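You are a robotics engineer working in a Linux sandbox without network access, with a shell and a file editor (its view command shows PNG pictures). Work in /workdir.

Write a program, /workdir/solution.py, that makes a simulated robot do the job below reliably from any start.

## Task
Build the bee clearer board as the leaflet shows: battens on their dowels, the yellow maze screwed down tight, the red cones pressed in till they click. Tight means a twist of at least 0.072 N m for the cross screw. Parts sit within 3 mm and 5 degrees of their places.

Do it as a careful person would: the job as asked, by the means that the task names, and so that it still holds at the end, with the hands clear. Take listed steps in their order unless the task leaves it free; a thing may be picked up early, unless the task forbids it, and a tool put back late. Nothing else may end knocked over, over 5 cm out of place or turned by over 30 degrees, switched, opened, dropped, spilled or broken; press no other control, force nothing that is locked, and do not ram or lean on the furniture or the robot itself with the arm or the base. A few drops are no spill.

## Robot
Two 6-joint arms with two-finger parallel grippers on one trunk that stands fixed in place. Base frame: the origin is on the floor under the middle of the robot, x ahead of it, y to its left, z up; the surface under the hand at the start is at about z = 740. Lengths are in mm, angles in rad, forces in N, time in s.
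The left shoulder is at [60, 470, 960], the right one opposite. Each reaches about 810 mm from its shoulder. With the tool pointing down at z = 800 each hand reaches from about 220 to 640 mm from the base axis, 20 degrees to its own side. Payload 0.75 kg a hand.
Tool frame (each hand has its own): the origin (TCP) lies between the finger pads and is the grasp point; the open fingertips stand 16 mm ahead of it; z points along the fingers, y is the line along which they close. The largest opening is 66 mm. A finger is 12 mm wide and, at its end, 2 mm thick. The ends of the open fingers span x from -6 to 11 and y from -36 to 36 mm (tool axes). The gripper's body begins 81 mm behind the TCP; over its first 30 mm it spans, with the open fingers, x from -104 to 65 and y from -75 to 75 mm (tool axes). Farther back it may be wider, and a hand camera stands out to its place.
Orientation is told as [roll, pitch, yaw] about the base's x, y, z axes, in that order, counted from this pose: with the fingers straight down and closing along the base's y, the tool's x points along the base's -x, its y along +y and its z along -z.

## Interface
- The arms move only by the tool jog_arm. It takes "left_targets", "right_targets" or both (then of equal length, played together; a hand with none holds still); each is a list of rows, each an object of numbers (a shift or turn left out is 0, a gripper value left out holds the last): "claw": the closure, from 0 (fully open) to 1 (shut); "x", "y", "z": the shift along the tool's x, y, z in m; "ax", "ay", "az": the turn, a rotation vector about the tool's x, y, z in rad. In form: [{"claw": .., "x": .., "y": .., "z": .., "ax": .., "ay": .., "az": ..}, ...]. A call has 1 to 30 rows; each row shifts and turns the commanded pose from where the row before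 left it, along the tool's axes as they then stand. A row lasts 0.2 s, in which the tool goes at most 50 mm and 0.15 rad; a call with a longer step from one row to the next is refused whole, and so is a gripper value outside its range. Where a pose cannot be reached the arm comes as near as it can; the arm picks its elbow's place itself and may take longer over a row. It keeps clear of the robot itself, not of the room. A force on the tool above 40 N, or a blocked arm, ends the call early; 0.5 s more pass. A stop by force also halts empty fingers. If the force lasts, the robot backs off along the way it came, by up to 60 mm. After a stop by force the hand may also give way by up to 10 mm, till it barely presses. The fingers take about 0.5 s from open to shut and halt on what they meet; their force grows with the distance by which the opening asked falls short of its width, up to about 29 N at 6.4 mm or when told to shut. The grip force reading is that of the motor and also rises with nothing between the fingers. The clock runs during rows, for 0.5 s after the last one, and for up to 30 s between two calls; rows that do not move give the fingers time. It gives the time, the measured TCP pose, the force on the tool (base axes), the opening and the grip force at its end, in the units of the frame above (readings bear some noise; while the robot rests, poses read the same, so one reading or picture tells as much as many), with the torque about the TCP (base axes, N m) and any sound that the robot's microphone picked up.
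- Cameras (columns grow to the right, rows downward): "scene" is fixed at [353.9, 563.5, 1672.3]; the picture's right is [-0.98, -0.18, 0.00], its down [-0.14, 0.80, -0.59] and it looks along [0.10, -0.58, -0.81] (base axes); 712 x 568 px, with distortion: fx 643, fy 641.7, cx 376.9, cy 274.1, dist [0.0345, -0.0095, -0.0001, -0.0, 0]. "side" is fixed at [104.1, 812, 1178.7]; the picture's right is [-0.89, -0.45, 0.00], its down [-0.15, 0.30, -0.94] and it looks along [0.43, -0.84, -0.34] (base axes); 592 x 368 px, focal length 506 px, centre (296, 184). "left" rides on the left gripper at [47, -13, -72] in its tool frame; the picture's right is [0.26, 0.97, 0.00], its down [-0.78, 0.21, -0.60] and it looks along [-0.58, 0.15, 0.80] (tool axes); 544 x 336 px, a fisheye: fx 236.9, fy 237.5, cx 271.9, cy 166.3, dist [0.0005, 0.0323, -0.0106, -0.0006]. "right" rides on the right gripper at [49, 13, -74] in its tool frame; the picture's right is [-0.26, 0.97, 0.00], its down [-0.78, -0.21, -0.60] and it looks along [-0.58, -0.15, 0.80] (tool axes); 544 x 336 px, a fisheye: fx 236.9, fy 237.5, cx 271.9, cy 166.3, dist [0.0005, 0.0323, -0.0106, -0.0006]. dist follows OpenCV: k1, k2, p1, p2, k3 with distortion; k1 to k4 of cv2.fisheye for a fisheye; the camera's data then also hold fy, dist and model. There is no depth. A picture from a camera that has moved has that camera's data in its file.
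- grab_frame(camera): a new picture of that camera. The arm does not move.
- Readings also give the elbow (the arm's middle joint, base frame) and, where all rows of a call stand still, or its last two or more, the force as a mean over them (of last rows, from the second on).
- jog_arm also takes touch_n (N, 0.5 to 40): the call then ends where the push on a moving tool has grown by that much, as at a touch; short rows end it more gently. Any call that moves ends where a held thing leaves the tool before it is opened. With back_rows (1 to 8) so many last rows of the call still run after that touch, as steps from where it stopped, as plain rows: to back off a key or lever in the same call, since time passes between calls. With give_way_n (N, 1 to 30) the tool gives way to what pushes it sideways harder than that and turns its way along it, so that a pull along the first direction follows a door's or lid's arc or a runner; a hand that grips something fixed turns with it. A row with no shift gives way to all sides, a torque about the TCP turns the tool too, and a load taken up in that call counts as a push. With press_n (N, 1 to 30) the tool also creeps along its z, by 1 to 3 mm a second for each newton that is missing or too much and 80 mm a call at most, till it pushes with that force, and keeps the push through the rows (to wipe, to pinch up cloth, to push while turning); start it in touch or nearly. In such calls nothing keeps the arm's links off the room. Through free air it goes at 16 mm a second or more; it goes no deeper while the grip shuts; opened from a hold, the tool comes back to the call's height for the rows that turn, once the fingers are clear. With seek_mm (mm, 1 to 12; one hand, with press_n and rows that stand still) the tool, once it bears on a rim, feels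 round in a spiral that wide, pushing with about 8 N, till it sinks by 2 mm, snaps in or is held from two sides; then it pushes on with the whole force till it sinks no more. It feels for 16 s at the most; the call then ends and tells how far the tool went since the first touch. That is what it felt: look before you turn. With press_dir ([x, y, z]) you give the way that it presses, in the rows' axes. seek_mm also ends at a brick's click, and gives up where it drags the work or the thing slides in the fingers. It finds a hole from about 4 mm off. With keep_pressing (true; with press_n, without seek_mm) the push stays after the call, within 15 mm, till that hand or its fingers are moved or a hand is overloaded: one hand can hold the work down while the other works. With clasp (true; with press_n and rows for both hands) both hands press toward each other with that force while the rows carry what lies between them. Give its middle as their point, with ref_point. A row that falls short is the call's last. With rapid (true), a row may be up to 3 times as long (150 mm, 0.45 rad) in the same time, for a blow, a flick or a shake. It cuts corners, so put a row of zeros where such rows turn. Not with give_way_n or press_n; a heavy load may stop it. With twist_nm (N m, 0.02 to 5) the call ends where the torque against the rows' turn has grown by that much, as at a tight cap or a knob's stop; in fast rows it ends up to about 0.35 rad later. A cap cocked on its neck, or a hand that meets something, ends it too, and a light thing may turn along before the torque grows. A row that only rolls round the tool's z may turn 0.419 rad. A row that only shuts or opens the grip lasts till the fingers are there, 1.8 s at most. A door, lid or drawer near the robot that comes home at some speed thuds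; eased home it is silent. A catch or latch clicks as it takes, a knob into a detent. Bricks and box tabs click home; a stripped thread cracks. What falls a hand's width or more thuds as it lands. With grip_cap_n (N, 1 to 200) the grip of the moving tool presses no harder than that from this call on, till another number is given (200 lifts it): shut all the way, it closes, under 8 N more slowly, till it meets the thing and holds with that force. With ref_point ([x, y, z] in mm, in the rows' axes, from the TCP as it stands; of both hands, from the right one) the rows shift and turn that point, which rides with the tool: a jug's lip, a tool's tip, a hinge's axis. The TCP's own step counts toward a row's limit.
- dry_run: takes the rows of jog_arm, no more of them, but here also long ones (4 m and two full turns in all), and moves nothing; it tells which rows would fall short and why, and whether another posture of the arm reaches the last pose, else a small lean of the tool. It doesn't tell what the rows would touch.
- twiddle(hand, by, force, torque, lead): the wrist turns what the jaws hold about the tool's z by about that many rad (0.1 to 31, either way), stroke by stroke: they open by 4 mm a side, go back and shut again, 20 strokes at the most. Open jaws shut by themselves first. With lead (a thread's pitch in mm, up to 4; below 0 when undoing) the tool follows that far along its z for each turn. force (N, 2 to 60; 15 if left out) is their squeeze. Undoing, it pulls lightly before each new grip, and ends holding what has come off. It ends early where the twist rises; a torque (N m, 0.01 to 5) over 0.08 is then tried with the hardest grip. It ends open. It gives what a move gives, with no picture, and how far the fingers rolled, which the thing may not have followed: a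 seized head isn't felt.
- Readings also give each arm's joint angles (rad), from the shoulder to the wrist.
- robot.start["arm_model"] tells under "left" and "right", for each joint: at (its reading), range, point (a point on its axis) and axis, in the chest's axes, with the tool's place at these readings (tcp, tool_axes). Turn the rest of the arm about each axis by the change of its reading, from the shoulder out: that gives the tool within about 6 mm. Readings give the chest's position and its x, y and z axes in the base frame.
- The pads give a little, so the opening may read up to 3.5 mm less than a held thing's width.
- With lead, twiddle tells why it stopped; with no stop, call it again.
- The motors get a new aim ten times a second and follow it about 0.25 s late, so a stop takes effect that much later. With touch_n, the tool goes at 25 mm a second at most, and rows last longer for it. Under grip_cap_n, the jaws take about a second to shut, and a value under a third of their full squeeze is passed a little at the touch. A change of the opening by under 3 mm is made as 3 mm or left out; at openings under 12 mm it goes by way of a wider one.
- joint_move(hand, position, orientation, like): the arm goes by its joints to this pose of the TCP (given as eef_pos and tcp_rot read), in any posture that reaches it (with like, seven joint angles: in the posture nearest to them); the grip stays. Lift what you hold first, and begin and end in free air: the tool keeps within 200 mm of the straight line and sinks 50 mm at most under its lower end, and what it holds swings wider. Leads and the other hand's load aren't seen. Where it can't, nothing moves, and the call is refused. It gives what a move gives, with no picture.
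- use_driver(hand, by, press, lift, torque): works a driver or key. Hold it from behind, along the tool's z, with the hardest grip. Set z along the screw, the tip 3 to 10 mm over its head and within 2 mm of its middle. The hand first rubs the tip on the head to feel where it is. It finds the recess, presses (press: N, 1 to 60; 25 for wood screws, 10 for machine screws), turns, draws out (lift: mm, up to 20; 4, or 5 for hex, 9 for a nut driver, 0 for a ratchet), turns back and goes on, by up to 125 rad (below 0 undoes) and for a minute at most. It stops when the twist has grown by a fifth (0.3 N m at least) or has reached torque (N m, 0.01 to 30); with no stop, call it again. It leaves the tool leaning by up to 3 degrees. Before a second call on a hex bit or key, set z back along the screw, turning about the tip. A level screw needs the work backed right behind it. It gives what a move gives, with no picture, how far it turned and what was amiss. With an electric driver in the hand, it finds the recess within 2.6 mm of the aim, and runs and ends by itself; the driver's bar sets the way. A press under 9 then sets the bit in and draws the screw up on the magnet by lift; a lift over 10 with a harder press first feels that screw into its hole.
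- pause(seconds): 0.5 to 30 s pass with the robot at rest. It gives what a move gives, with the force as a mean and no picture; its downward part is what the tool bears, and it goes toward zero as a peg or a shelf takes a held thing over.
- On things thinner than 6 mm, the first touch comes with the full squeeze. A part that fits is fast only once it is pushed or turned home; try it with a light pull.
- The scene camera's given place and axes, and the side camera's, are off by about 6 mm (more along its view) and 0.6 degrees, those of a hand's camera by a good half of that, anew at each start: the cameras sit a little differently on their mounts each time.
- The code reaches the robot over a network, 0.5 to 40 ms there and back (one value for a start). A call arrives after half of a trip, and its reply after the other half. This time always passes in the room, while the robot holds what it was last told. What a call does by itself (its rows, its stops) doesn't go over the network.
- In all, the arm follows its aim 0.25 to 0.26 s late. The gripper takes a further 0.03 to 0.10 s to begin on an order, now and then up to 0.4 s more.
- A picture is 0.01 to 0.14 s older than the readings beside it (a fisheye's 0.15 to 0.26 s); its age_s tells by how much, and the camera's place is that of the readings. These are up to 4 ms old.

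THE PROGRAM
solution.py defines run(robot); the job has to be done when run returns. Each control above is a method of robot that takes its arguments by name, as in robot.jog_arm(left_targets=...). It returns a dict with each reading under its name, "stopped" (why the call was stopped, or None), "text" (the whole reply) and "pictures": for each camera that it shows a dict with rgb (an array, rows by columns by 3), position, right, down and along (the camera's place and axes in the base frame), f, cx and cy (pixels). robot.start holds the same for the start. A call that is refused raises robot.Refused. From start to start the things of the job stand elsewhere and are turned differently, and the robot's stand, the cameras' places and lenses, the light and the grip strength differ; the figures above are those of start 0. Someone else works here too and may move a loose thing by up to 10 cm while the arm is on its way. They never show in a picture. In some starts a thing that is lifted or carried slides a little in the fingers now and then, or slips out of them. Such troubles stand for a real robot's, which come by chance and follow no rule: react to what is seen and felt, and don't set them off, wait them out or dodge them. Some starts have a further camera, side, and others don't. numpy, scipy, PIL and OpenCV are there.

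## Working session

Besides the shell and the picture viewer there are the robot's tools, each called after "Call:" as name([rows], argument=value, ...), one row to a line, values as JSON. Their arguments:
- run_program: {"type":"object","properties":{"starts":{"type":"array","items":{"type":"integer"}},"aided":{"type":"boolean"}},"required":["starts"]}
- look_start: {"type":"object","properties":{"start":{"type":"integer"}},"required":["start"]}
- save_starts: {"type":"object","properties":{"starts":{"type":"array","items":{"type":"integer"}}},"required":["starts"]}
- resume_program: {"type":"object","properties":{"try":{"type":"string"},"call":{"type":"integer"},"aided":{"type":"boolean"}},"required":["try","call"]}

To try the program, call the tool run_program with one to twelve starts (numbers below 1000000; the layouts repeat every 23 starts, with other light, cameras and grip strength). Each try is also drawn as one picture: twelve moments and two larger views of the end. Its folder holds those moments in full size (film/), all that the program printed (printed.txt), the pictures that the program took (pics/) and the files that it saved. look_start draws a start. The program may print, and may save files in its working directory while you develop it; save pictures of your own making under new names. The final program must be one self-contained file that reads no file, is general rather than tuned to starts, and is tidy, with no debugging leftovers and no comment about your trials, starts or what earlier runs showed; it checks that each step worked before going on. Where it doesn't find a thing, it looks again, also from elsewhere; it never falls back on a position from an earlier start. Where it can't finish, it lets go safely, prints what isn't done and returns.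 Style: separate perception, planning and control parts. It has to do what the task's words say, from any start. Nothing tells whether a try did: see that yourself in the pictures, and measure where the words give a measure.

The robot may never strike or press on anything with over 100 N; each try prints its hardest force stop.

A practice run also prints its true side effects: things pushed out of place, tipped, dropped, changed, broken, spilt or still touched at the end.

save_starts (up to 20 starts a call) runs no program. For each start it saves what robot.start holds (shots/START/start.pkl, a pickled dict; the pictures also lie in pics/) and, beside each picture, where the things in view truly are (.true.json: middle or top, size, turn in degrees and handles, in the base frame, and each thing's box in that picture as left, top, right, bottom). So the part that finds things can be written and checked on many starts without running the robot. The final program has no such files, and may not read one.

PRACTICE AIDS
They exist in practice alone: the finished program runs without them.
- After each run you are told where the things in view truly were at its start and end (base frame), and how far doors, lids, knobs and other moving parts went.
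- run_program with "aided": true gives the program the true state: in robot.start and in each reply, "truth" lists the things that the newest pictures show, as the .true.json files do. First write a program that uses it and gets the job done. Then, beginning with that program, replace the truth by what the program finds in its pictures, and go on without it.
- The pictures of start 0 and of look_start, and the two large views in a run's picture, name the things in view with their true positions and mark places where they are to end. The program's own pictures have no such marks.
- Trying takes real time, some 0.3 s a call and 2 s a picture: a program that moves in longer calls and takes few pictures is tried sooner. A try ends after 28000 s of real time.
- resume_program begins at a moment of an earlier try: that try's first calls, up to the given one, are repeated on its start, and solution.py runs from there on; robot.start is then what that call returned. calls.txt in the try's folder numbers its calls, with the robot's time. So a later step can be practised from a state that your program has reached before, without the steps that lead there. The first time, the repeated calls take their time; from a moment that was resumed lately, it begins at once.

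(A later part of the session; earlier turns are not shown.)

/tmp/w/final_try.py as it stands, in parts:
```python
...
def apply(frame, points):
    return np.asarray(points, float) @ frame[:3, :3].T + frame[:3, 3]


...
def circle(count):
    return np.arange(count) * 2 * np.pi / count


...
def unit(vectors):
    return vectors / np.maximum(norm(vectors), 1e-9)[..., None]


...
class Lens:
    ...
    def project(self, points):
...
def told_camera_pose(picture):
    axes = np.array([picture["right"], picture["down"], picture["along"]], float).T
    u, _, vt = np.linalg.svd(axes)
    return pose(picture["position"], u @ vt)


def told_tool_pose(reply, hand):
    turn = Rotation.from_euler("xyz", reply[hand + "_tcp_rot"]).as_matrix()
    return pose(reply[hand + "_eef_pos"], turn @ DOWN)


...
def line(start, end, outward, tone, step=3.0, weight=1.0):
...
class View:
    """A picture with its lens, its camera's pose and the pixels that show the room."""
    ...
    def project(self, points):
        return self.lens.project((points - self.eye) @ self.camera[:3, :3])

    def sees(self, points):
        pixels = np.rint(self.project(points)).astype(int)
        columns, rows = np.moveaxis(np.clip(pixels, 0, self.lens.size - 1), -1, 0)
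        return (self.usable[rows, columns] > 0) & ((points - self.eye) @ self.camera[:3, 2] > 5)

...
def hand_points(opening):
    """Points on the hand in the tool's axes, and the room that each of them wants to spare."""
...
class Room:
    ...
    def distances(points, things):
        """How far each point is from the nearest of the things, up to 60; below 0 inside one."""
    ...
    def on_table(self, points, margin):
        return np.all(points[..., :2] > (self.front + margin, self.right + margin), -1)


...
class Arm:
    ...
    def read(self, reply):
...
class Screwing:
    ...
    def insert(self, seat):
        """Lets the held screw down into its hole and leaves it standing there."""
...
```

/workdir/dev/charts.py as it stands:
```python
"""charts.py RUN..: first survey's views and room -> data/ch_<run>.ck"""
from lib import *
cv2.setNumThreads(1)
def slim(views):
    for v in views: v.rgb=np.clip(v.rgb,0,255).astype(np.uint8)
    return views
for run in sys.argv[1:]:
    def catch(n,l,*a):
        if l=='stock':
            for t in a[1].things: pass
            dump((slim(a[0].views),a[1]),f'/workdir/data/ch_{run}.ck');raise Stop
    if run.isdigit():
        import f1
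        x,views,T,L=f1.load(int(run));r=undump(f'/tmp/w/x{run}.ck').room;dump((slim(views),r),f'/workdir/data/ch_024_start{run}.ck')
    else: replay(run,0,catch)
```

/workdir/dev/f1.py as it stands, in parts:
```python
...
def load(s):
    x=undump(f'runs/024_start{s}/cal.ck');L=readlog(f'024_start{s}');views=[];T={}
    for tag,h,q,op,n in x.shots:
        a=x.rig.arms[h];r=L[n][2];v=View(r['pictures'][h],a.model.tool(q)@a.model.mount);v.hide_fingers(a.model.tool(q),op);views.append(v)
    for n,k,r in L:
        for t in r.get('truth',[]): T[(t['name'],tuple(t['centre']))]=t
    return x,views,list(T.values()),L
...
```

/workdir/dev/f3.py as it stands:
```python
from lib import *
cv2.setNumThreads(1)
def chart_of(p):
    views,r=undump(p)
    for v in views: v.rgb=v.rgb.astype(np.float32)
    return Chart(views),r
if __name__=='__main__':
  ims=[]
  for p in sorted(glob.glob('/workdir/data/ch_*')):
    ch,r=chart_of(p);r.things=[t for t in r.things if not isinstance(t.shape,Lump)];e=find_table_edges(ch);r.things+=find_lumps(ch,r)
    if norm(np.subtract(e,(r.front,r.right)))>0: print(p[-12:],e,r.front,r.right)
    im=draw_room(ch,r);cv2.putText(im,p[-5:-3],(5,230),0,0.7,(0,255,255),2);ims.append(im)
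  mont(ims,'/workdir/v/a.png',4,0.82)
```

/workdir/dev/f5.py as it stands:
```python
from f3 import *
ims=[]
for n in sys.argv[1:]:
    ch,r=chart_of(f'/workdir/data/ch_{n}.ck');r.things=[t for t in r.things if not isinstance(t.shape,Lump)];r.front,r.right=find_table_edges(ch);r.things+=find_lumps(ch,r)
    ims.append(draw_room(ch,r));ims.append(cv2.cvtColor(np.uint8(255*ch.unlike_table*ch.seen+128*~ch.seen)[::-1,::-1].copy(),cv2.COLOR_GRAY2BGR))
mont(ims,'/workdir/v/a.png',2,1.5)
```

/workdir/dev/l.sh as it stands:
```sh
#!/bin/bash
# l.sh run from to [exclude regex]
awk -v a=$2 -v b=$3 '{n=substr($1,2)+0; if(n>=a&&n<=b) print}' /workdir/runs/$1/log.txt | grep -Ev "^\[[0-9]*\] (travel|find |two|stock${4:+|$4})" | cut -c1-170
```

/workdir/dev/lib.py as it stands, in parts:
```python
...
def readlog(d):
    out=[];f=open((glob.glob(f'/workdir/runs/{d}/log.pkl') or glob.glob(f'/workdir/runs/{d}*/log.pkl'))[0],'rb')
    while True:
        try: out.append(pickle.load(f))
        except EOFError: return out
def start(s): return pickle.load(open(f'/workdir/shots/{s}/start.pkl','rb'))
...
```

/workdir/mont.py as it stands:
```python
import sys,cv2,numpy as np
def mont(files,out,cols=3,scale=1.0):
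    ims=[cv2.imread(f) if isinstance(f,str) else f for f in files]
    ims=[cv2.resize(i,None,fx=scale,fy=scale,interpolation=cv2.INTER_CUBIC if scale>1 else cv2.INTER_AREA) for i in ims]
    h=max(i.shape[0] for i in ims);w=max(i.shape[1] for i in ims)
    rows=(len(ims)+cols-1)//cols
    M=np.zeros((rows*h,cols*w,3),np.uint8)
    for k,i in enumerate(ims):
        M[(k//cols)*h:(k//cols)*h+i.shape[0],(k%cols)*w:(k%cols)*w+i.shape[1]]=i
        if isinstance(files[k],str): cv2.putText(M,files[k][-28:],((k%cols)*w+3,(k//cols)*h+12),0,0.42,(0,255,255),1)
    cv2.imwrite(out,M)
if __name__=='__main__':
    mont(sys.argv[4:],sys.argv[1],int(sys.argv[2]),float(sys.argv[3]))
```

```bash
cd /workdir; for r in runs/067_*; do echo "$r $(grep -h ' mount ' $r/log.txt | head -2 | tr -d '\n' | cut -c1-260)"; done; dev/l.sh 067_start133 0 280 "travel" | cut -c1-200 | grep -v "board #" | head -70
```

```text
runs/067_start122 [3] mount (51.0 -13.2 -77.1) 0.98[6] mount (54.9 16.5 -76.7) 0.95
runs/067_start127 [3] mount (51.9 -16.9 -74.8) 0.98[6] mount (47.7 14.3 -73.7) 0.99
runs/067_start133 [3] mount (49.3 -13.3 -78.7) 0.99[6] mount (49.1 13.8 -72.3) 0.96
runs/067_start134 [3] mount (50.2 -14.8 -71.8) 0.98[6] mount (47.7 14.1 -72.2) 1.00
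runs/067_start135 [3] mount (48.7 -13.6 -72.3) 0.97[6] mount (46.7 12.7 -74.6) 0.96
runs/067_start136 [3] mount (51.3 -13.5 -76.8) 0.99[6] mount (51.2 14.9 -77.9) 0.95
runs/067_start137 [3] mount (46.1 -11.1 -69.2) 0.99[6] mount (47.4 18.4 -72.7) 0.96
runs/067_start138 [3] mount (44.0 -8.1 -70.0) 1.00[6] mount (49.9 13.3 -73.7) 0.99
runs/067_start139 [3] mount (48.0 -13.9 -75.1) 0.99[6] mount (48.7 13.3 -76.3) 0.98
runs/067_start140 [3] mount (48.3 -14.0 -77.6) 0.95[6] mount (51.6 9.6 -75.3) 0.96
[0] CK t=0 cpu=1 wall=0
[3] mount (49.3 -13.3 -78.7) 0.99
[6] mount (49.1 13.8 -72.3) 0.96
[72] CK t=129 cpu=33 wall=205
[72] MISHAP no long batten is to be found
[74] CK t=142 cpu=33 wall=212
[122] MISHAP stopped in row 10 (right hand): the force on the tool passed its limit at 60 N (the readings are from after the stop); the commanded pose is now the measured
[124] CK t=247 cpu=52 wall=333
[177] CK t=358 cpu=85 wall=480
[177] MISHAP no long batten is to be found
[179] CK t=373 cpu=85 wall=488
[231] CK t=481 cpu=117 wall=636
[231] MISHAP no long batten is to be found
[233] CK t=495 cpu=117 wall=644
[235] mount (49.4 -13.3 -78.8) 0.98
[238] mount (49.1 13.8 -72.3) 0.97
[275] MISHAP stopped in row 10 (right hand): the force on the tool passed its limit at 48 N (the readings are from after the stop); the commanded pose is now the measured
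[277] CK t=587 cpu=125 wall=741
[277] END t=587 cpu=125 wall=741
```

```bash
cd /workdir; cat dev/l.sh; grep -v "travel" runs/067_start133/log.txt | sed -n 4,75p | cut -c1-150; cat dev/m.sh
```

```text
#!/bin/bash
# l.sh run from to [exclude regex]
awk -v a=$2 -v b=$3 '{n=substr($1,2)+0; if(n>=a&&n<=b) print}' /workdir/runs/$1/log.txt | grep -Ev "^\[[0-9]*\] (travel|find |two|stock${4:+|$4})" | cut -c1-170
[8] find board #1 1.00 217 w0.99 (-2.1 2.8 1.0 4.7 -8.2 7.7)
[10] board #2 1.00 123 w0.99 (-12.0 5.5 -10.4 31.3 -9.9 -26.3)
[12] board #3 1.00 173 w0.99 (1.8 0.9 0.1 2.8 1.1 0.7)
[14] board #4 1.00 185 w0.99 (0.7 0.0 -0.3 1.6 1.1 0.7)
[16] board #5 1.00 197 w0.99 (0.6 0.9 0.3 -0.8 1.6 1.2)
[18] board #6 1.00 129 w0.99 (-0.3 0.1 -0.3 -0.4 2.5 1.1)
[20] board #7 1.00 134 w0.97 (-0.4 -0.6 0.4 -1.0 -1.3 -0.2)
[22] board #8 0.99 62 w0.96 (-0.1 -0.9 1.7 -1.0 -2.1 -0.5)
[24] board #9 1.00 32 w0.97 (0.0 -0.1 0.2 -0.2 -0.1 0.0)
[26] board #10 1.00 61 w0.97 (-0.1 -0.2 -0.1 0.1 0.2 -0.7)
[29] board #11 0.97 133 w0.95 (17.2 11.6 20.1 62.0 -4.7 -52.2)
[31] board #12 0.99 192 w0.97 (-1.0 2.7 -1.6 5.3 -8.1 1.0)
[33] board #13 1.00 241 w0.99 (0.8 0.4 0.0 1.6 -4.9 1.2)
[35] board #14 1.00 176 w0.99 (0.5 0.4 0.3 0.1 1.5 -1.8)
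[37] board #15 0.96 208 w0.93 (0.6 -0.4 -0.7 -2.5 1.2 -4.9)
[39] board #16 0.99 152 w0.97 (-0.7 -1.2 -0.0 -1.1 -3.2 0.3)
[41] board #17 0.00 0 w0.00 (0.0 0.0 0.0 0.0 0.0 0.0)
[41] board #18 0.00 0 w0.00 (0.0 0.0 0.0 0.0 0.0 0.0)
[43] board #19 1.00 40 w0.88 (-0.1 0.3 -0.0 0.0 0.0 0.7)
[43] board #20 1.00 40 w0.88 (-0.1 0.3 -0.0 0.0 0.0 0.7)
[45] board #21 1.00 70 w0.99 (-0.6 0.8 -0.5 -0.9 0.5 1.2)
[46] find short batten 0.57 (686.0 287.0) 0.96
[46] find short batten 0.49 (482.0 215.0) 0.97
[46] find cone 0.45 (425.0 311.0) 0.99
[46] find cone 0.35 (524.0 365.0) 0.94
[46] find screw block 0.59 (545.0 557.0) 0.00
[46] find screw block 0.54 (503.0 470.0) 0.54
[46] find screw block 0.45 (533.0 440.0) 0.57
[46] find screw block 0.45 (701.0 476.0) 0.00
[46] find screw block 0.45 (671.0 443.0) 0.54
[46] find screw block 0.45 (503.0 521.0) 0.00
[46] find screw block 0.44 (671.0 557.0) 0.58
[46] find screw block 0.44 (398.0 140.0) 0.00
[46] find screw block 0.44 (650.0 440.0) 0.00
[46] find screw block 0.43 (707.0 527.0) 0.00
[46] find screw block 0.43 (650.0 557.0) 0.00
[46] find screw block 0.40 (704.0 500.0) 0.00
[46] find screw block 0.40 (548.0 440.0) 0.00
[46] find screw block 0.40 (629.0 437.0) 0.00
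[46] find screw block 0.39 (611.0 437.0) 0.00
[46] find screw block 0.38 (575.0 437.0) 0.00
[46] stock #22 338.00 158.00 board (586.8 -106.5) short (684.5 287.0) short (483.7 213.1) cone (416.7 313.7) cone (525.1 370.4) obsta (603.5 498.5) ob
[48] board #23 1.00 117 w0.99 (0.3 -0.6 -0.5 0.8 0.7 -0.8)
[50] board #24 1.00 170 w0.99 (0.5 0.3 0.3 0.0 -0.6 0.9)
[52] board #25 1.00 143 w0.98 (-0.0 0.0 -0.0 0.1 -0.5 0.7)
[54] board #26 0.99 85 w0.96 (-1.5 0.5 -1.8 2.2 2.3 -0.3)
[56] board #27 1.00 55 w0.98 (0.2 -0.2 0.4 -0.2 -1.0 -0.9)
[58] board #28 0.99 66 w0.96 (0.5 -0.2 0.1 0.1 -0.5 0.5)
[61] board #29 0.99 151 w0.98 (-0.8 0.7 0.1 -0.2 -0.2 4.2)
[63] board #30 0.99 192 w0.97 (1.5 -0.3 -0.1 0.3 -0.5 -3.4)
[65] board #31 0.99 149 w0.97 (-0.3 -1.1 -0.3 -0.3 -0.7 -2.2)
[67] board #32 1.00 24 w0.93 (1.5 -1.4 0.1 -1.0 -1.3 -1.5)
[67] board #33 1.00 24 w0.93 (2.4 -1.4 0.1 0.1 -0.3 -2.7)
[69] board #34 1.00 47 w0.98 (1.2 -0.7 0.3 -0.1 -1.0 -1.3)
[69] board #35 1.00 47 w0.98 (1.2 -0.7 0.3 -0.1 -1.0 -1.3)
[71] board #36 0.95 75 w0.93 (1.0 0.2 -0.1 -0.3 -0.1 -3.2)
[72] find short batten 0.60 (686.0 287.0) 0.96
[72] find short batten 0.54 (485.0 212.0) 0.97
[72] find cone 0.45 (425.0 311.0) 0.98
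[72] find cone 0.34 (524.0 368.0) 0.90
[72] find screw block 0.60 (548.0 557.0) 0.00
[72] find screw block 0.53 (503.0 473.0) 0.56
[72] find screw block 0.50 (707.0 482.0) 0.00
[72] find screw block 0.49 (398.0 140.0) 0.00
[72] find screw block 0.48 (707.0 527.0) 0.00
[72] find screw block 0.47 (671.0 560.0) 0.00
[72] find screw block 0.47 (620.0 557.0) 0.00
[72] find screw block 0.46 (506.0 527.0) 0.00
[72] find screw block 0.46 (674.0 443.0) 0.56
[72] find screw block 0.45 (500.0 491.0) 0.00
[72] find screw block 0.44 (533.0 443.0) 0.00
[72] find screw block 0.44 (647.0 440.0) 0.00
#!/bin/bash
# m.sh run cols scale k1 k2 ... : montage of noted pictures
r=$1;c=$2;s=$3;shift 3;f=""
for k in "$@"; do f="$f $(ls /workdir/runs/$r*/v/$(printf %03d $k)*.jpg | head -1)"; done
python /workdir/mont.py /workdir/v/a.png $c $s $f
```

```bash
cd /workdir; python dev/charts.py 067_start133 067_start137 067_start134 067_start135 067_start136 067_start140 067_start139 067_start122 2>&1 | tail -3; python dev/f5.py 067_start133
```

```text
(no output)
```

View /workdir/v/a.png

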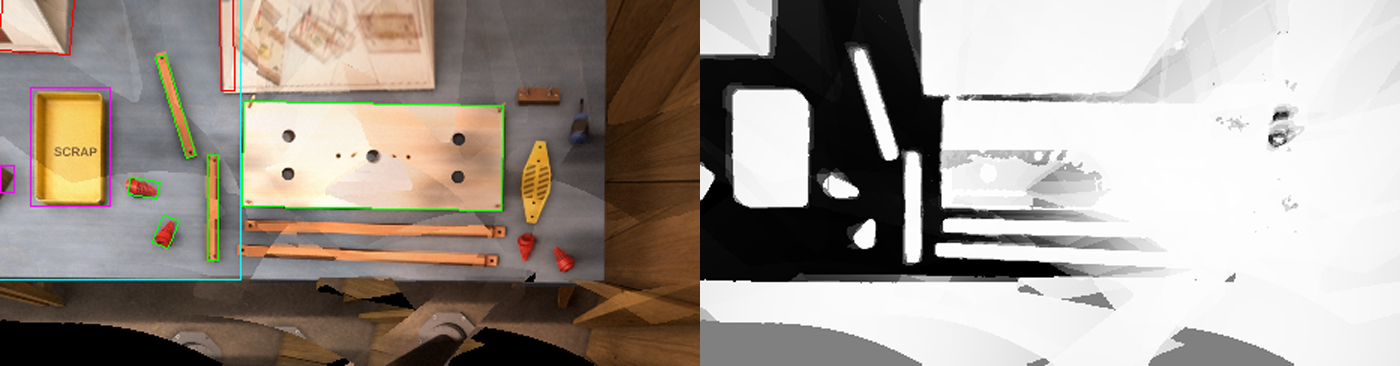

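```bash
cd /workdir; cat > dev/f6.py <<'E'
from f3 import *
for p in sorted(glob.glob('/workdir/data/ch_*'))[::2]+['/workdir/data/ch_067_start133.ck']:
    ch,r=chart_of(p)
    P=ch.points;free=r.on_table(P,15) if r.right<0 else (P[...,0]>355)&(P[...,1]>-540)
    free&=(P[...,0]<680)&(P[...,1]<420)
    free[free]=r.distances(P[free],r.things)>12
    floor=(P[...,0]<r.front-15)&(P[...,0]>r.front-40)&(np.abs(P[...,1])<300)
    wall=(P[...,1]<(r.right if r.right<0 else -565)-15)&(P[...,0]>350)
    zone=(P[...,0]>360)&(P[...,0]<660)&(P[...,1]>-550)&(P[...,1]<400)
    out=[]
    for c,s in zip(ch.colours,ch.sharpness):
        red,green,blue=np.moveaxis(cv2.GaussianBlur(c,(0,0),0.7),-1,0)+8;b=np.log(blue/red);seen=s>0.06
        q=lambda m,k:np.percentile(b[m&seen],k) if (m&seen).sum()>30 else np.nan
        u=q(zone,85)
        out.append([u,q(free,5)-u,q(free,50)-u,q(free,98)-u,q(floor,80)-u,q(wall,90)-u])
    out=np.array(out);n=len(out)//2
    f=lambda a:' '.join('%5.2f'%x for x in a)
    print(p[-10:-3],'L',f(np.nanmedian(out[:n],0)),' R',f(np.nanmedian(out[n:],0)),' urange',f([np.nanmin(out[:n,0]),np.nanmax(out[:n,0]),np.nanmin(out[n:,0]),np.nanmax(out[n:,0])]))
E
python dev/f6.py 2>/dev/null
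```

```text
_start1 L  0.10 -0.02  0.04  0.08 -0.32 -0.84  R  0.14 -0.03  0.00  0.02 -0.46   nan  urange  0.01  0.14 -0.01  0.16
start12 L  0.16 -0.03  0.01  0.05 -0.20 -0.86  R  0.05 -0.03 -0.00  0.03 -0.47   nan  urange  0.13  0.19 -0.08  0.06
start19 L  0.12 -0.05  0.01  0.04 -0.32 -0.87  R  0.04 -0.03 -0.00  0.02 -0.48   nan  urange  0.10  0.14  0.00  0.05
start22 L  0.07 -0.04  0.01  0.04 -0.32 -0.86  R  0.08 -0.03 -0.00  0.03 -0.47   nan  urange  0.03  0.09 -0.11  0.09
_start3 L  0.03 -0.05  0.00  0.04 -0.35 -0.85  R  0.08 -0.05  0.00  0.03 -0.70   nan  urange  0.01  0.05  0.03  0.09
_start5 L  0.22 -0.05  0.00  0.04 -0.31 -0.87  R  0.20 -0.04 -0.00  0.02 -0.46   nan  urange  0.20  0.23  0.19  0.22
start47 L  0.16 -0.04 -0.00  0.03 -0.47   nan  R  0.13 -0.03  0.03  0.07 -0.29 -0.87  urange  0.06  0.18  0.04  0.16
start51 L  0.21 -0.04 -0.00  0.02 -0.45   nan  R  0.17 -0.05  0.00  0.04 -0.21 -0.87  urange  0.19  0.23  0.15  0.20
start58 L  0.20 -0.03 -0.00  0.03 -0.48   nan  R  0.10 -0.04  0.01  0.05 -0.20 -0.85  urange  0.14  0.21  0.06  0.12
start48 L  0.08 -0.07 -0.00  0.02   nan   nan  R  0.14 -0.08 -0.01  0.04 -0.31 -0.85  urange  0.01  0.09  0.12  0.17
start54 L  0.17 -0.04 -0.00  0.03 -0.48   nan  R  0.18 -0.05 -0.00  0.04 -0.38 -0.84  urange  0.03  0.18  0.13  0.22
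start56 L  0.15 -0.04  0.00  0.04 -0.46   nan  R  0.06 -0.06 -0.00  0.03 -0.33 -0.86  urange  0.11  0.17  0.02  0.08
tart127 L  0.22 -0.03  0.00  0.03 -0.39   nan  R  0.27 -0.04  0.01  0.04 -0.32 -0.86  urange  0.18  0.24  0.22  0.30
tart133 L  0.05 -0.90 -0.01  0.02 -0.47   nan  R -0.08 -1.24 -0.04  0.15 -0.39 -0.86  urange -0.06  0.05 -0.14 -0.07
tart135 L  0.16 -0.05 -0.01  0.02 -0.41   nan  R  0.14 -0.07 -0.01  0.03 -0.38 -0.87  urange  0.11  0.17  0.11  0.17
tart137 L  0.09 -0.03  0.00  0.03 -0.42   nan  R  0.04 -0.04  0.01  0.05 -0.38 -0.87  urange -0.03  0.10  0.01  0.08
tart140 L  0.13 -0.06 -0.01  0.03 -0.47   nan  R  0.17 -0.09 -0.02  0.04 -0.42 -0.88  urange  0.06  0.15  0.13  0.19
tart133 L  0.05 -0.90 -0.01  0.02 -0.47   nan  R -0.08 -1.24 -0.04  0.15 -0.39 -0.86  urange -0.06  0.05 -0.14 -0.07
```

```bash
cd /workdir; sed -n 1,133p src/50_plan.py; grep -B3 "MISHAP stopped" runs/067_start133/log.txt | cut -c1-150; python - <<'E'
import sys;sys.path.insert(0,'/workdir/dev')
from lib import *
L=[e for e in readlog('067_start133') if not e[0].startswith('note')]
for k in (121,122,274,275):
    r=L[k][2];print(k,L[k][0],r['right_eef_pos'],r['right_tcp_rot'],r['right_force'],r['right_elbow'],r['text'][:160])
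E
```

```text
# ======================================================================================
# Planning: free room and reach
# ======================================================================================

def box_points(low, high, step):
    """Points on a box's faces."""
    axes = [np.linspace(a, b, int(np.ceil((b - a) / step)) + 1) for a, b in zip(low, high)]
    points = np.stack(np.meshgrid(*axes), -1).reshape(-1, 3)
    return points[(np.isclose(points, low) | np.isclose(points, high)).any(1)]


@functools.cache
def outline_points(shape):
    return np.concatenate([box_points(low, high, 12) for low, high in shape.blocks])


@functools.cache
def hand_points(opening):
    """Points on the hand in the tool's axes, and the room that each of them wants to spare."""
    fingers = np.concatenate(Fingers(opening).hulls(12)[:2] + Fingers(opening).hulls(2)[2:])
    body = np.concatenate([box_points((-32, -75, -111), (32, 75, -81), 18),
                           box_points((-104, -26, -140), (-32, 26, -81), 18),
                           box_points((32, -28, -96), (65, 28, -60), 15),
                           box_points((-40, -40, -240), (40, 40, -111), 40)])
    return np.concatenate([fingers, body]), np.r_[np.zeros(len(fingers)), np.full(len(body), 6.0)]


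class Room:
    """The table top and all that stands on it or next to it."""

    WALL_GAP = 20.0

    def __init__(self):
        self.things = []
        self.front, self.right = 0.0, -1000.0       # the table's edges
        self.trunk = Part(Lump(((-400, -700, 0), (188, 700, 838))), pose())

    def of(self, shape):
        return [thing for thing in self.things if thing.shape is shape]

    @staticmethod
    def distances(points, things):
        """How far each point is from the nearest of the things, up to 60; below 0 inside one."""
        gaps = np.full(len(points), 60.0)
        for thing in things:
            local, blocks = apply(inverse(thing.frame), points), thing.shape.blocks
            near = np.all((local > blocks[:, 0].min(0) - 60) & (local < blocks[:, 1].max(0) + 60), 1)
            if near.any():
                beyond = np.maximum(blocks[:, None, 0] - local[near], local[near] - blocks[:, None, 1])
                distances = norm(np.maximum(beyond, 0)) + np.minimum(beyond.max(-1), 0)
                gaps[near] = np.minimum(gaps[near], distances.min(0))
        return gaps

    def gaps(self, points, ignore=()):
        """How far each point is from the nearest thing or the wall, the table aside."""
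        things = [thing for thing in self.things + [self.trunk] if thing not in ignore]
        return np.minimum(self.distances(points, things), points[:, 1] - (self.right - self.WALL_GAP))

    def hand_gap(self, tool, opening, ignore=()):
        points, spare = hand_points(round(opening))
        points = apply(tool, points)
        return (np.minimum(self.gaps(points, ignore), points[:, 2] - TABLE) - spare).min()

    def crowding(self, tool, opening, ignore):
        """The cost of the hand's nearness to things; a light brush is allowed."""
        gap = self.hand_gap(tool, opening, ignore)
        if gap < -3:
            return np.inf
        beside = self.hand_gap(raised(tool, 4), opening, ignore) if gap < 6 else gap
        return max(2.5 - gap, 0) ** 2 / 2 + max(6 - beside, 0) ** 2 / 12

    def on_table(self, points, margin):
        return np.all(points[..., :2] > (self.front + margin, self.right + margin), -1)


class FreeRoom:
    """How much room there is for a part round each point of the table and of the board's top."""

    CELL = 6.0
    MARKS = np.array([(x, y, 14) for x, y in Board.CONE_HOLES + [(0, 0)]]
                     + [(x, y, 3) for x, y, _ in BOARD.dowels + BOARD.pegs])

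    def __init__(self, room, board, part, reserved=()):
        self.corner = np.array([room.front, room.right])
        axes = [np.arange(low, high, self.CELL) for low, high in zip(self.corner, (720, 560))]
        self.points = np.stack(np.meshgrid(*axes, [TABLE], indexing="ij"), -1)[:, :, 0].copy()
        points = self.points.reshape(-1, 3)
        local = apply(inverse(board.frame), points)[:, :2]
        beyond = np.abs(local) - Board.HALF
        outside = norm(np.maximum(beyond, 0)) + np.minimum(beyond.max(1), 0)
        points[outside < 0, 2] += Board.THICK
        others = [thing for thing in room.things if thing not in (part, board)] + list(reserved)
        self.gaps = np.min([np.abs(outside), room.distances(points + 3 * EZ, others),
                            (points[:, :2] - self.corner - (15, 45)).min(1),
                            (norm(local[:, None] - self.MARKS[:, :2]) - self.MARKS[:, 2]).min(1)],
                           0).reshape(self.points.shape[:2])

    def spots(self, radius):
        return self.points[::3, ::3][self.gaps[::3, ::3] > radius]

    def beds(self, shape):
        """Poses in which a part could lie with room for the fingers round it."""
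        if shape is CONE:
            return np.array([lying_cone(spot, heading) for spot in self.spots(38) for heading in circle(12)])
        length, width, _ = shape.blocks[:, 1].max(0)
        spots, beds = self.spots(width + 14), []
        for yaw in circle(24):
            middle_line = spots[:, None] + np.linspace(-1, 1, 13)[:, None] * (length - width / 2) * rot_z(yaw)[:, 0]
            cells = np.moveaxis((middle_line[..., :2] - self.corner) / self.CELL, -1, 0)
            gaps = ndimage.map_coordinates(self.gaps, cells, order=1).min(1)
            beds += [pose(spot, rot_z(yaw)) for spot in spots[gaps > 24]]
        return np.array(beds)


def strain(arm, tools):
    """How ill tool poses suit an arm; infinite for those out of its reach."""
    q, span = arm.model.postures(tools)
    swivel, bend, roll = np.abs(q[..., 3]), q[..., 4], np.abs(q[..., 5])
    excess = np.stack([(span - 553) / 20, (290 - span) / 30, (q[..., 1] - 1.07) / 0.05, (0.6 - bend) / 0.17,
                       (bend - 1.7) / 0.17, (swivel - 0.4) / 0.8, (roll - 2.2) / 0.28], -1)
    return np.where(excess.max(-1) > 2.15, np.inf, np.square(np.maximum(excess, 0)).sum(-1))


def looking_at(arm, point, distance, turn=0.0, slant=0.0):
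    """An easy tool pose from which the hand's camera sees the point, at least so much aslant, or None."""
    outward, sight = rot_z(heading_of(point - arm.shoulder)), unit(np.array([-0.45, 0, 0.9]))
    axes = np.array([outward @ rot_y(-lean) @ rot_z(turn) @ DOWN for lean in deg(np.arange(-20, 50, 5))])
    tools = np.array([pose(point - own @ ((48, 0, -74) + distance * sight), own) for own in axes])
    costs = strain(arm, tools) + 4 * (1 + tools[:, 2, 2])
    costs[(tools[:, 2, 3] < TABLE + 70) | (axes[:, 2] @ sight < -np.cos(slant))] = np.inf
    return tools[costs.argmin()] if np.isfinite(costs.min()) else None


[120] travel 3 (-1.2 0.0 -4.5 13.5 10.1 -8.3)
[121] board #61 0.84 4 w0.00 (-0.4 0.0 -0.5 -0.5 0.7 0.3)
[121] board #62 0.77 4 w0.00 (-0.2 0.0 0.0 0.1 0.0 -7.8)
[122] MISHAP stopped in row 10 (right hand): the force on the tool passed its limit at 60 N (the readings are from after the stop); the commanded pose
--
[273] travel 3 (1.1 1.2 2.6 14.4 9.5 -34.0)
[274] board #140 1.00 9 w0.00 (0.8 -0.2 0.7 0.7 -1.1 -0.8)
[274] board #141 1.00 10 w0.00 (1.6 -0.1 0.2 0.2 -0.2 -4.7)
[275] MISHAP stopped in row 10 (right hand): the force on the tool passed its limit at 48 N (the readings are from after the stop); the commanded poseTraceback (most recent call last):
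  File "<stdin>", line 5, in <module>
KeyError: 'right_eef_pos'
```

```bash
cd /workdir; python - <<'E'
import sys;sys.path.insert(0,'/workdir/dev')
from lib import *
L=[e for e in readlog('067_start133') if not e[0].startswith('note')]
for k in (118,120,122,271,273,275):
    r=L[k][2];print(k,L[k][0],r.get('right_eef_pos'),r.get('right_tcp_rot'),r.get('right_force'),r.get('right_elbow'),r['text'][:100])
for run in ('067_start122','067_start136','067_start139','067_start135'):
    L=[e for e in readlog(run) if not e[0].startswith('note')]
    print(run,[np.round(r[2]['right_eef_pos']).astype(int).tolist() for r in L[28:47] if 'right_eef_pos' in r[2]])
E
python mont.py v/a.png 1 1.0 runs/067_start133/film.png
```

```text
118 jog_arm [290.1, -353.2, 930.8] [0.014, -0.075, 0.91] [4.0, 0.8, 0.4] [40.0, -479.0, 1265.1] time_s: 235.9
left_eef_pos: [365.6, 429.7, 963.7]
left_tcp_rot: [0.026, -0.009, -0.03]
left_force: [
120 jog_arm [268.5, -528.2, 929.5] [0.059, 0.157, -0.366] [-3.9, 2.6, 0.5] [42.1, -464.1, 1265.0] time_s: 241.8
left_eef_pos: [365.0, 429.7, 963.7]
left_tcp_rot: [0.026, -0.009, -0.03]
left_force: [
122 jog_arm [309.8, -524.6, 999.3] [0.094, -0.183, -0.412] [-4.0, 3.1, 2.4] [-14.0, -450.0, 1255.9] time_s: 244.7
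left_eef_pos: [364.9, 430.0, 963.7]
left_tcp_rot: [0.028, -0.009, -0.03]
left_force: [
271 jog_arm [287.5, -356.5, 927.9] [0.023, -0.063, 0.907] [4.3, 0.6, 1.1] [41.0, -479.0, 1265.0] time_s: 575.4
left_eef_pos: [366.1, 430.0, 964.0]
left_tcp_rot: [0.022, -0.014, -0.03]
left_force: [
273 jog_arm [270.4, -527.6, 936.2] [0.059, 0.161, -0.391] [-17.4, 10.2, 9.5] [40.9, -463.0, 1264.8] time_s: 581.3
left_eef_pos: [366.0, 430.1, 964.1]
left_tcp_rot: [0.022, -0.014, -0.03]
left_force: [
275 jog_arm [309.5, -522.1, 1004.7] [0.103, -0.185, -0.393] [-4.4, 2.4, 1.5] [-16.1, -449.1, 1255.1] time_s: 584.0
left_eef_pos: [366.1, 430.4, 964.1]
left_tcp_rot: [0.024, -0.016, -0.03]
left_force: [
067_start122 [[371, -425, 963], [478, -380, 967], [528, -302, 936], [547, -258, 849], [589, -307, 852], [531, -413, 870], [349, -332, 928], [303, -512, 931], [434, -497, 912], [609, -503, 909]]
067_start136 [[522, -349, 967], [546, -276, 927], [568, -226, 844], [604, -278, 844], [562, -380, 872], [388, -310, 930], [328, -487, 927], [475, -469, 908], [624, -472, 887], [368, -423, 962]]
067_start139 [[418, -438, 967], [451, -370, 935], [466, -333, 846], [516, -376, 852], [447, -485, 874], [272, -404, 934], [239, -565, 931], [360, -552, 912], [552, -561, 912], [361, -422, 963]]
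067_start135 [[368, -424, 961], [368, -424, 961], [525, -327, 966], [546, -263, 924], [561, -219, 837], [601, -268, 844], [560, -364, 871], [373, -308, 930], [318, -484, 925], [462, -462, 912]]
```

View /workdir/v/a.png

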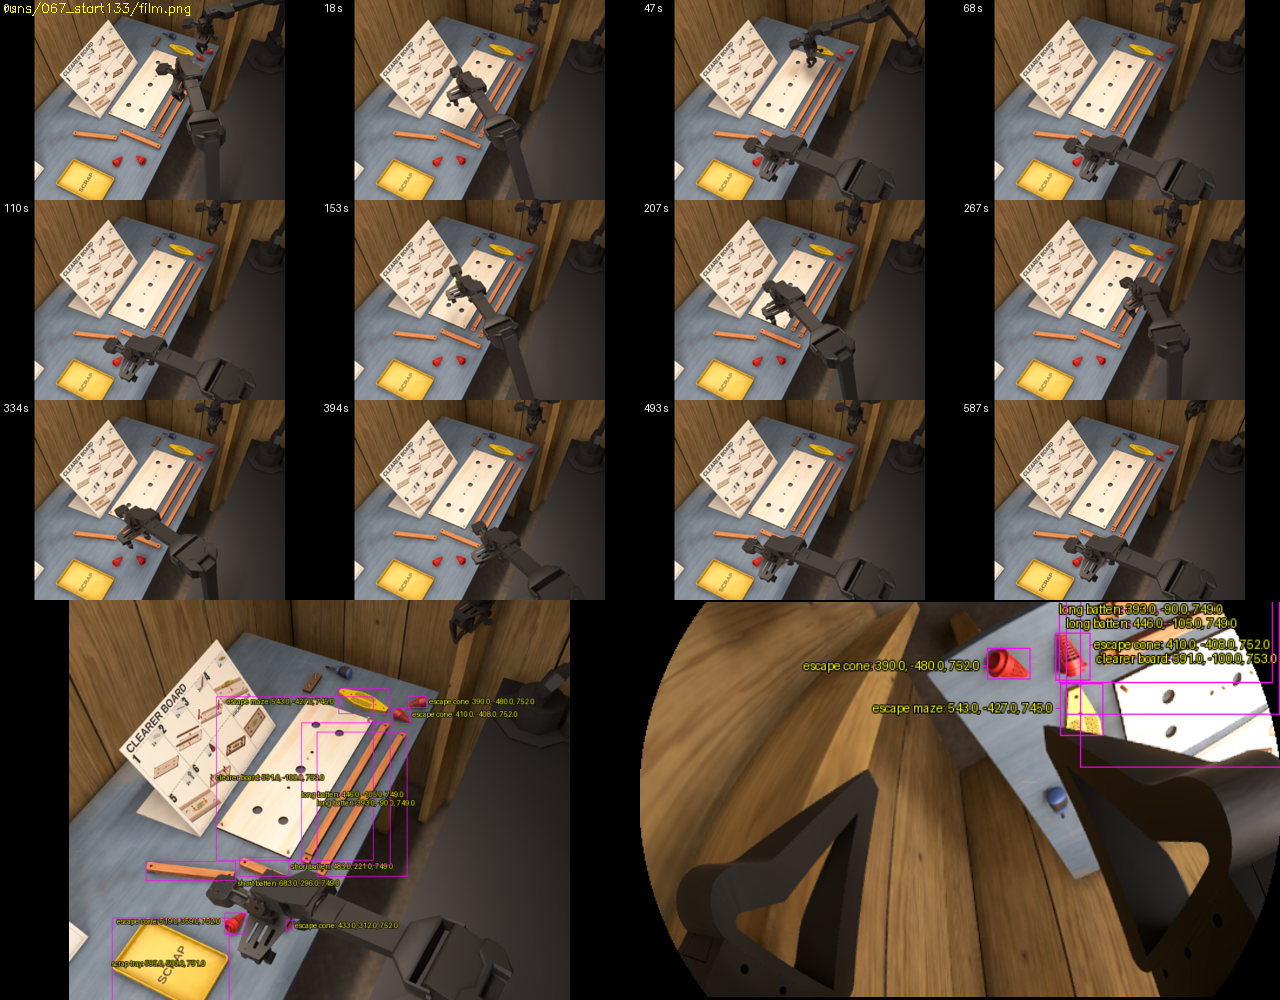

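```bash
cd /workdir; cat > dev/f7.py <<'E'
from f3 import *
ims=[]
for n in sys.argv[1:]:
    ch,r=chart_of(f'/workdir/data/ch_{n}.ck');print(n,r.front,r.right)
    # bearing histogram: vertical edges vote on the ground plane
    xs=np.arange(150,520,1.5);ys=np.arange(-760,-500,1.5)
    acc=0;cnt=0
    for v in ch.views:
        if v.eye[1]>-150: continue
        g=cv2.GaussianBlur(np.log(v.rgb[...,1]+8),(0,0),0.8)
        one=0;c=0
        for z in np.arange(620,900,10):
            P=np.stack(np.meshgrid(xs,ys,[z],indexing='ij'),-1)[:,:,0]
            d=unit((P-v.eye)*(1,1,0));t=np.stack([-d[...,1],d[...,0],0*d[...,0]],-1)*2.0
            s=lambda Q:ndimage.map_coordinates(g,np.moveaxis(v.project(Q)[...,::-1],-1,0),order=1)
            ok=v.sees(P)&v.sees(P+3*t)&v.sees(P-3*t)
            one=one+ok*np.clip(s(P+t)-s(P-t),-.25,.25);c=c+ok
        acc=acc+np.abs(one)/(c+4);cnt=cnt+(c>6)
    im=np.uint8(np.clip(acc/(cnt+1)*2500,0,255));im=cv2.cvtColor(cv2.resize(im[::-1,::-1],None,fx=2,fy=2),cv2.COLOR_GRAY2BGR)
    for x in range(200,520,50): y=int((xs[-1]-x)/1.5*2);cv2.putText(im,str(x),(0,y+4),0,0.4,(0,255,255));cv2.line(im,(28,y),(36,y),(0,255,255))
    for y in range(-750,-500,50): x=int((ys[-1]-y)/1.5*2);cv2.putText(im,str(y),(x-18,12),0,0.4,(0,255,255));cv2.line(im,(x,14),(x,22),(0,255,255))
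    rr=r.right if r.right<0 else -565
    cv2.circle(im,(int((ys[-1]-rr)/1.5*2),int((xs[-1]-r.front)/1.5*2)),4,(0,0,255))
    ims.append(im)
mont(ims,'/workdir/v/a.png',4,1.0)
E
python dev/f7.py 067_start133 067_start135 067_start122 067_start139
```

```text
067_start133 338.0 158.0
067_start135 338.0 -556.0
067_start122 287.0 -613.0
067_start139 248.0 -661.0
```

View /workdir/v/a.png

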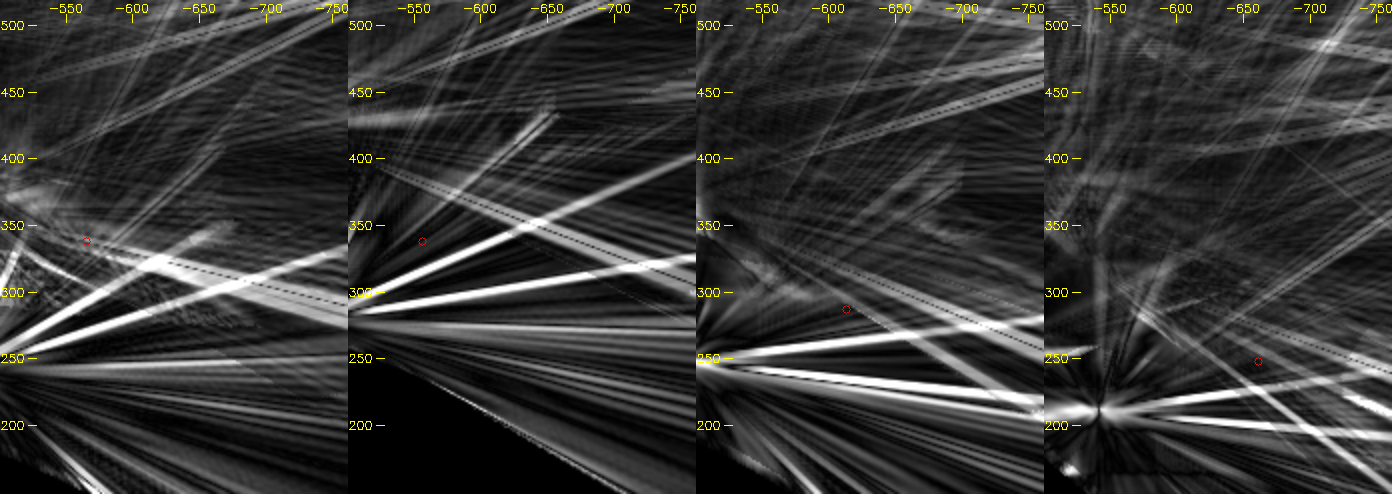

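```bash
cd /workdir; cat > dev/f8.py <<'E'
from lib import *
import pickle
ims=[]
for s,(fx,ry) in ((18,(340,-560)),(7,(290,-610))):
    st=pickle.load(open(f'/workdir/shots/{s}/start.pkl','rb'))
    for cam in ('scene','side'):
        if cam not in st['pictures']: continue
        p=st['pictures'][cam];v=View(p,told_camera_pose(p));im=cv2.resize(np.uint8(np.clip(255*(v.rgb/255)**0.6,0,255))[...,::-1],None,fx=3,fy=3)
        def line(a,b,c):
            u=v.project(np.linspace(a,b,12))*3+1;cv2.polylines(im,[np.int32(u)],False,c,1)
        line((fx,ry,740),(fx,0,740),(0,255,0));line((fx,ry,740),(900,ry,740),(0,255,0));line((fx,ry,0),(fx,ry,1200),(0,255,0))
        for k in (0,50,100): line((fx-150,ry-k,0),(fx+150,ry-k,0),(0,255,255))
        for k in (-100,-50,0,50): line((fx+k,ry-150,0),(fx+k,ry+50,0),(255,255,0))
        u=np.int32(v.project(np.array([[fx,ry,500.]]))[0]*3);im=cv2.copyMakeBorder(im,400,400,400,400,cv2.BORDER_CONSTANT)
        ims.append(im[u[1]+50:u[1]+750,u[0]+200:u[0]+650])
mont(ims,'/workdir/v/a.png',len(ims),1.0)
E
python dev/f8.py
```

```text
(no output)
```

View /workdir/v/a.png

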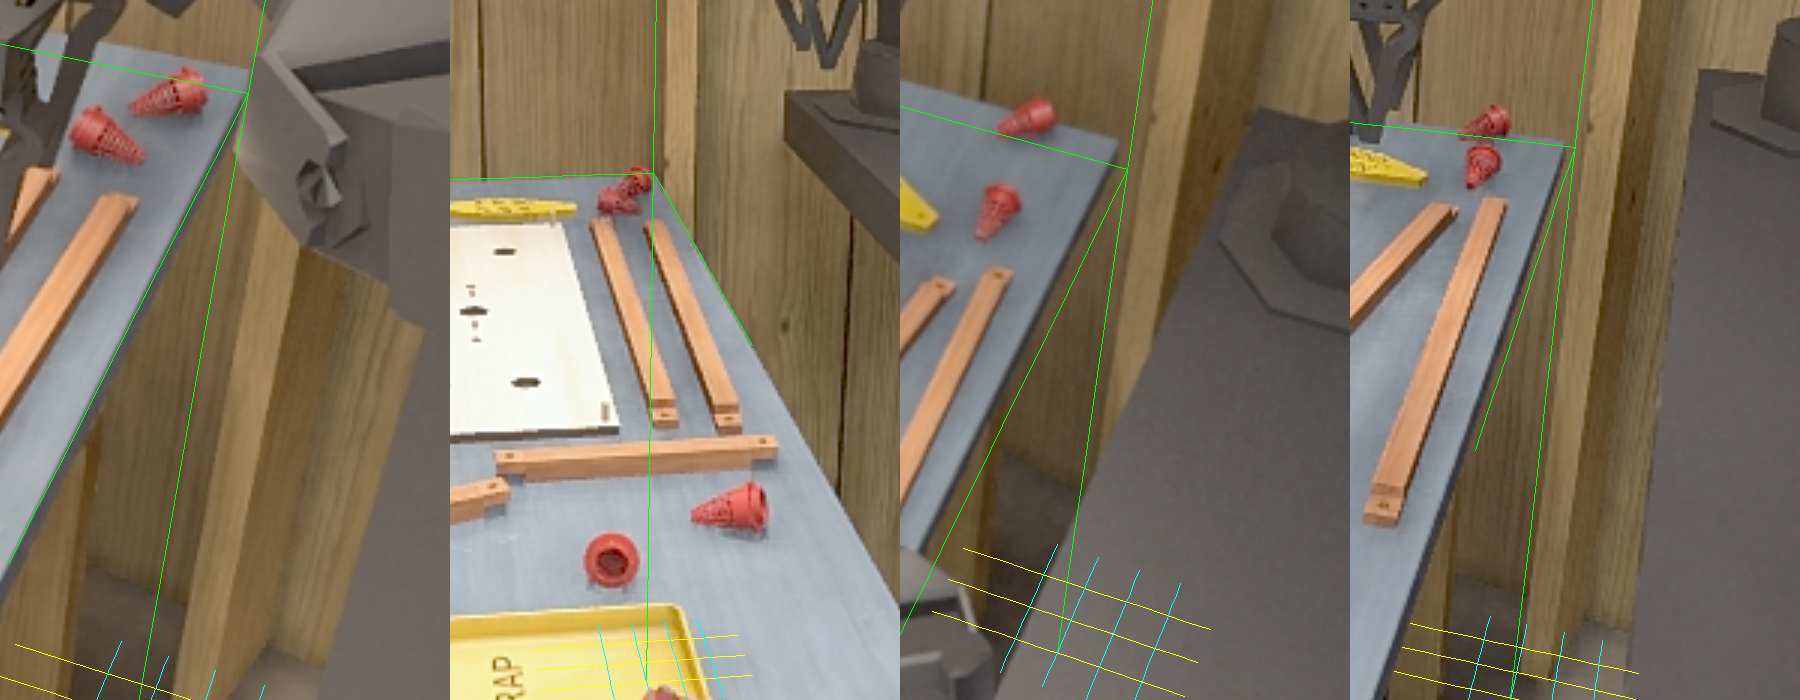

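```bash
cd /workdir; cat > dev/f9.py <<'E'
from lib import *
import re
pts=hand_points(66)[0]
for d in sorted(glob.glob('/workdir/runs/06[467]_*')):
    run=d.split('/')[-1]
    m=re.search(r'stock #\d+ ([\d.]+) (-?[\d.]+)',open(d+'/log.txt').read())
    if not m: continue
    front,right=float(m[1]),float(m[2]);right=-565 if right>0 else right
    L=[e for e in readlog(run) if not e[0].startswith('note')];out=[]
    for k,e in enumerate(L):
        if 'right_eef_pos' in e[2]:
            P=apply(told_tool_pose(e[2],'right'),pts);near=P[(P[:,0]<front+10)&(P[:,0]>front-90)]
            if len(near): out.append((round(near[:,1].min()-right),k))
    print(run,front,right,sorted(out)[:4])
E
python dev/f9.py
```

```text
064_start100 335.0 -559.0 [(-10, 39), (34, 737), (36, 734), (37, 733)]
064_start101 248.0 -664.0 [(6, 39), (21, 771), (53, 731), (53, 733)]
064_start102 245.0 -610.0 [(1, 43), (15, 741), (16, 745), (16, 746)]
064_start108 239.0 -619.0 [(36, 40), (52, 588), (53, 590), (54, 591)]
064_start113 341.0 -562.0 [(8, 728), (9, 729), (9, 730), (10, 724)]
064_start92 293.0 -613.0 [(22, 39), (33, 605), (34, 606), (34, 607)]
064_start93 248.0 -664.0 [(4, 39), (13, 216), (28, 709), (29, 710)]
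064_start96 293.0 -616.0 [(51, 43), (65, 45), (74, 677), (74, 678)]
064_start97 242.0 -613.0 [(2, 39), (49, 681), (49, 684), (49, 685)]
064_start98 248.0 -661.0 [(17, 740), (19, 735), (19, 736), (19, 737)]
066_start117 332.0 -568.0 [(32, 40), (68, 17), (68, 19), (68, 21)]
066_start118 293.0 -616.0 [(56, 670), (56, 672), (56, 673), (56, 674)]
066_start121 248.0 -658.0 [(18, 40), (58, 711), (59, 704), (59, 707)]
066_start122 290.0 -610.0 [(-27, 159), (7, 198), (23, 40), (42, 79)]
066_start126 293.0 -610.0 [(2, 39), (119, 83), (120, 84), (120, 88)]
066_start127 203.0 -619.0 [(-11, 197), (81, 225), (91, 39), (108, 141)]
066_start128 293.0 -610.0 [(24, 39), (41, 979), (156, 658), (156, 659)]
066_start129 248.0 -610.0 [(18, 40), (207, 38), (243, 91), (245, 84)]
066_start130 338.0 -568.0 [(7, 39), (32, 164), (70, 18), (70, 20)]
066_start132 335.0 -559.0 [(4, 39), (41, 778), (44, 779), (45, 780)]
067_start122 287.0 -613.0 [(21, 41), (131, 588), (132, 590), (132, 592)]
067_start127 290.0 -619.0 [(27, 40), (51, 222), (74, 298), (76, 224)]
067_start133 338.0 -565 [(-56, 120), (-56, 273), (-43, 122), (-43, 123)]
067_start134 287.0 -610.0 [(-40, 297), (-7, 355), (11, 299), (12, 44)]
067_start135 338.0 -556.0 [(-9, 44), (49, 128), (49, 129), (49, 130)]
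067_start136 347.0 -565.0 [(-4, 40), (11, 744), (11, 745), (12, 742)]
067_start137 296.0 -613.0 [(-62, 299), (-62, 300), (-62, 301), (-43, 341)]
067_start138 293.0 -613.0 [(17, 40), (32, 776), (32, 777), (32, 778)]
067_start139 248.0 -661.0 [(3, 40), (25, 767), (26, 766), (26, 768)]
067_start140 329.0 -574.0 [(25, 40), (46, 269), (74, 23), (74, 25)]
```

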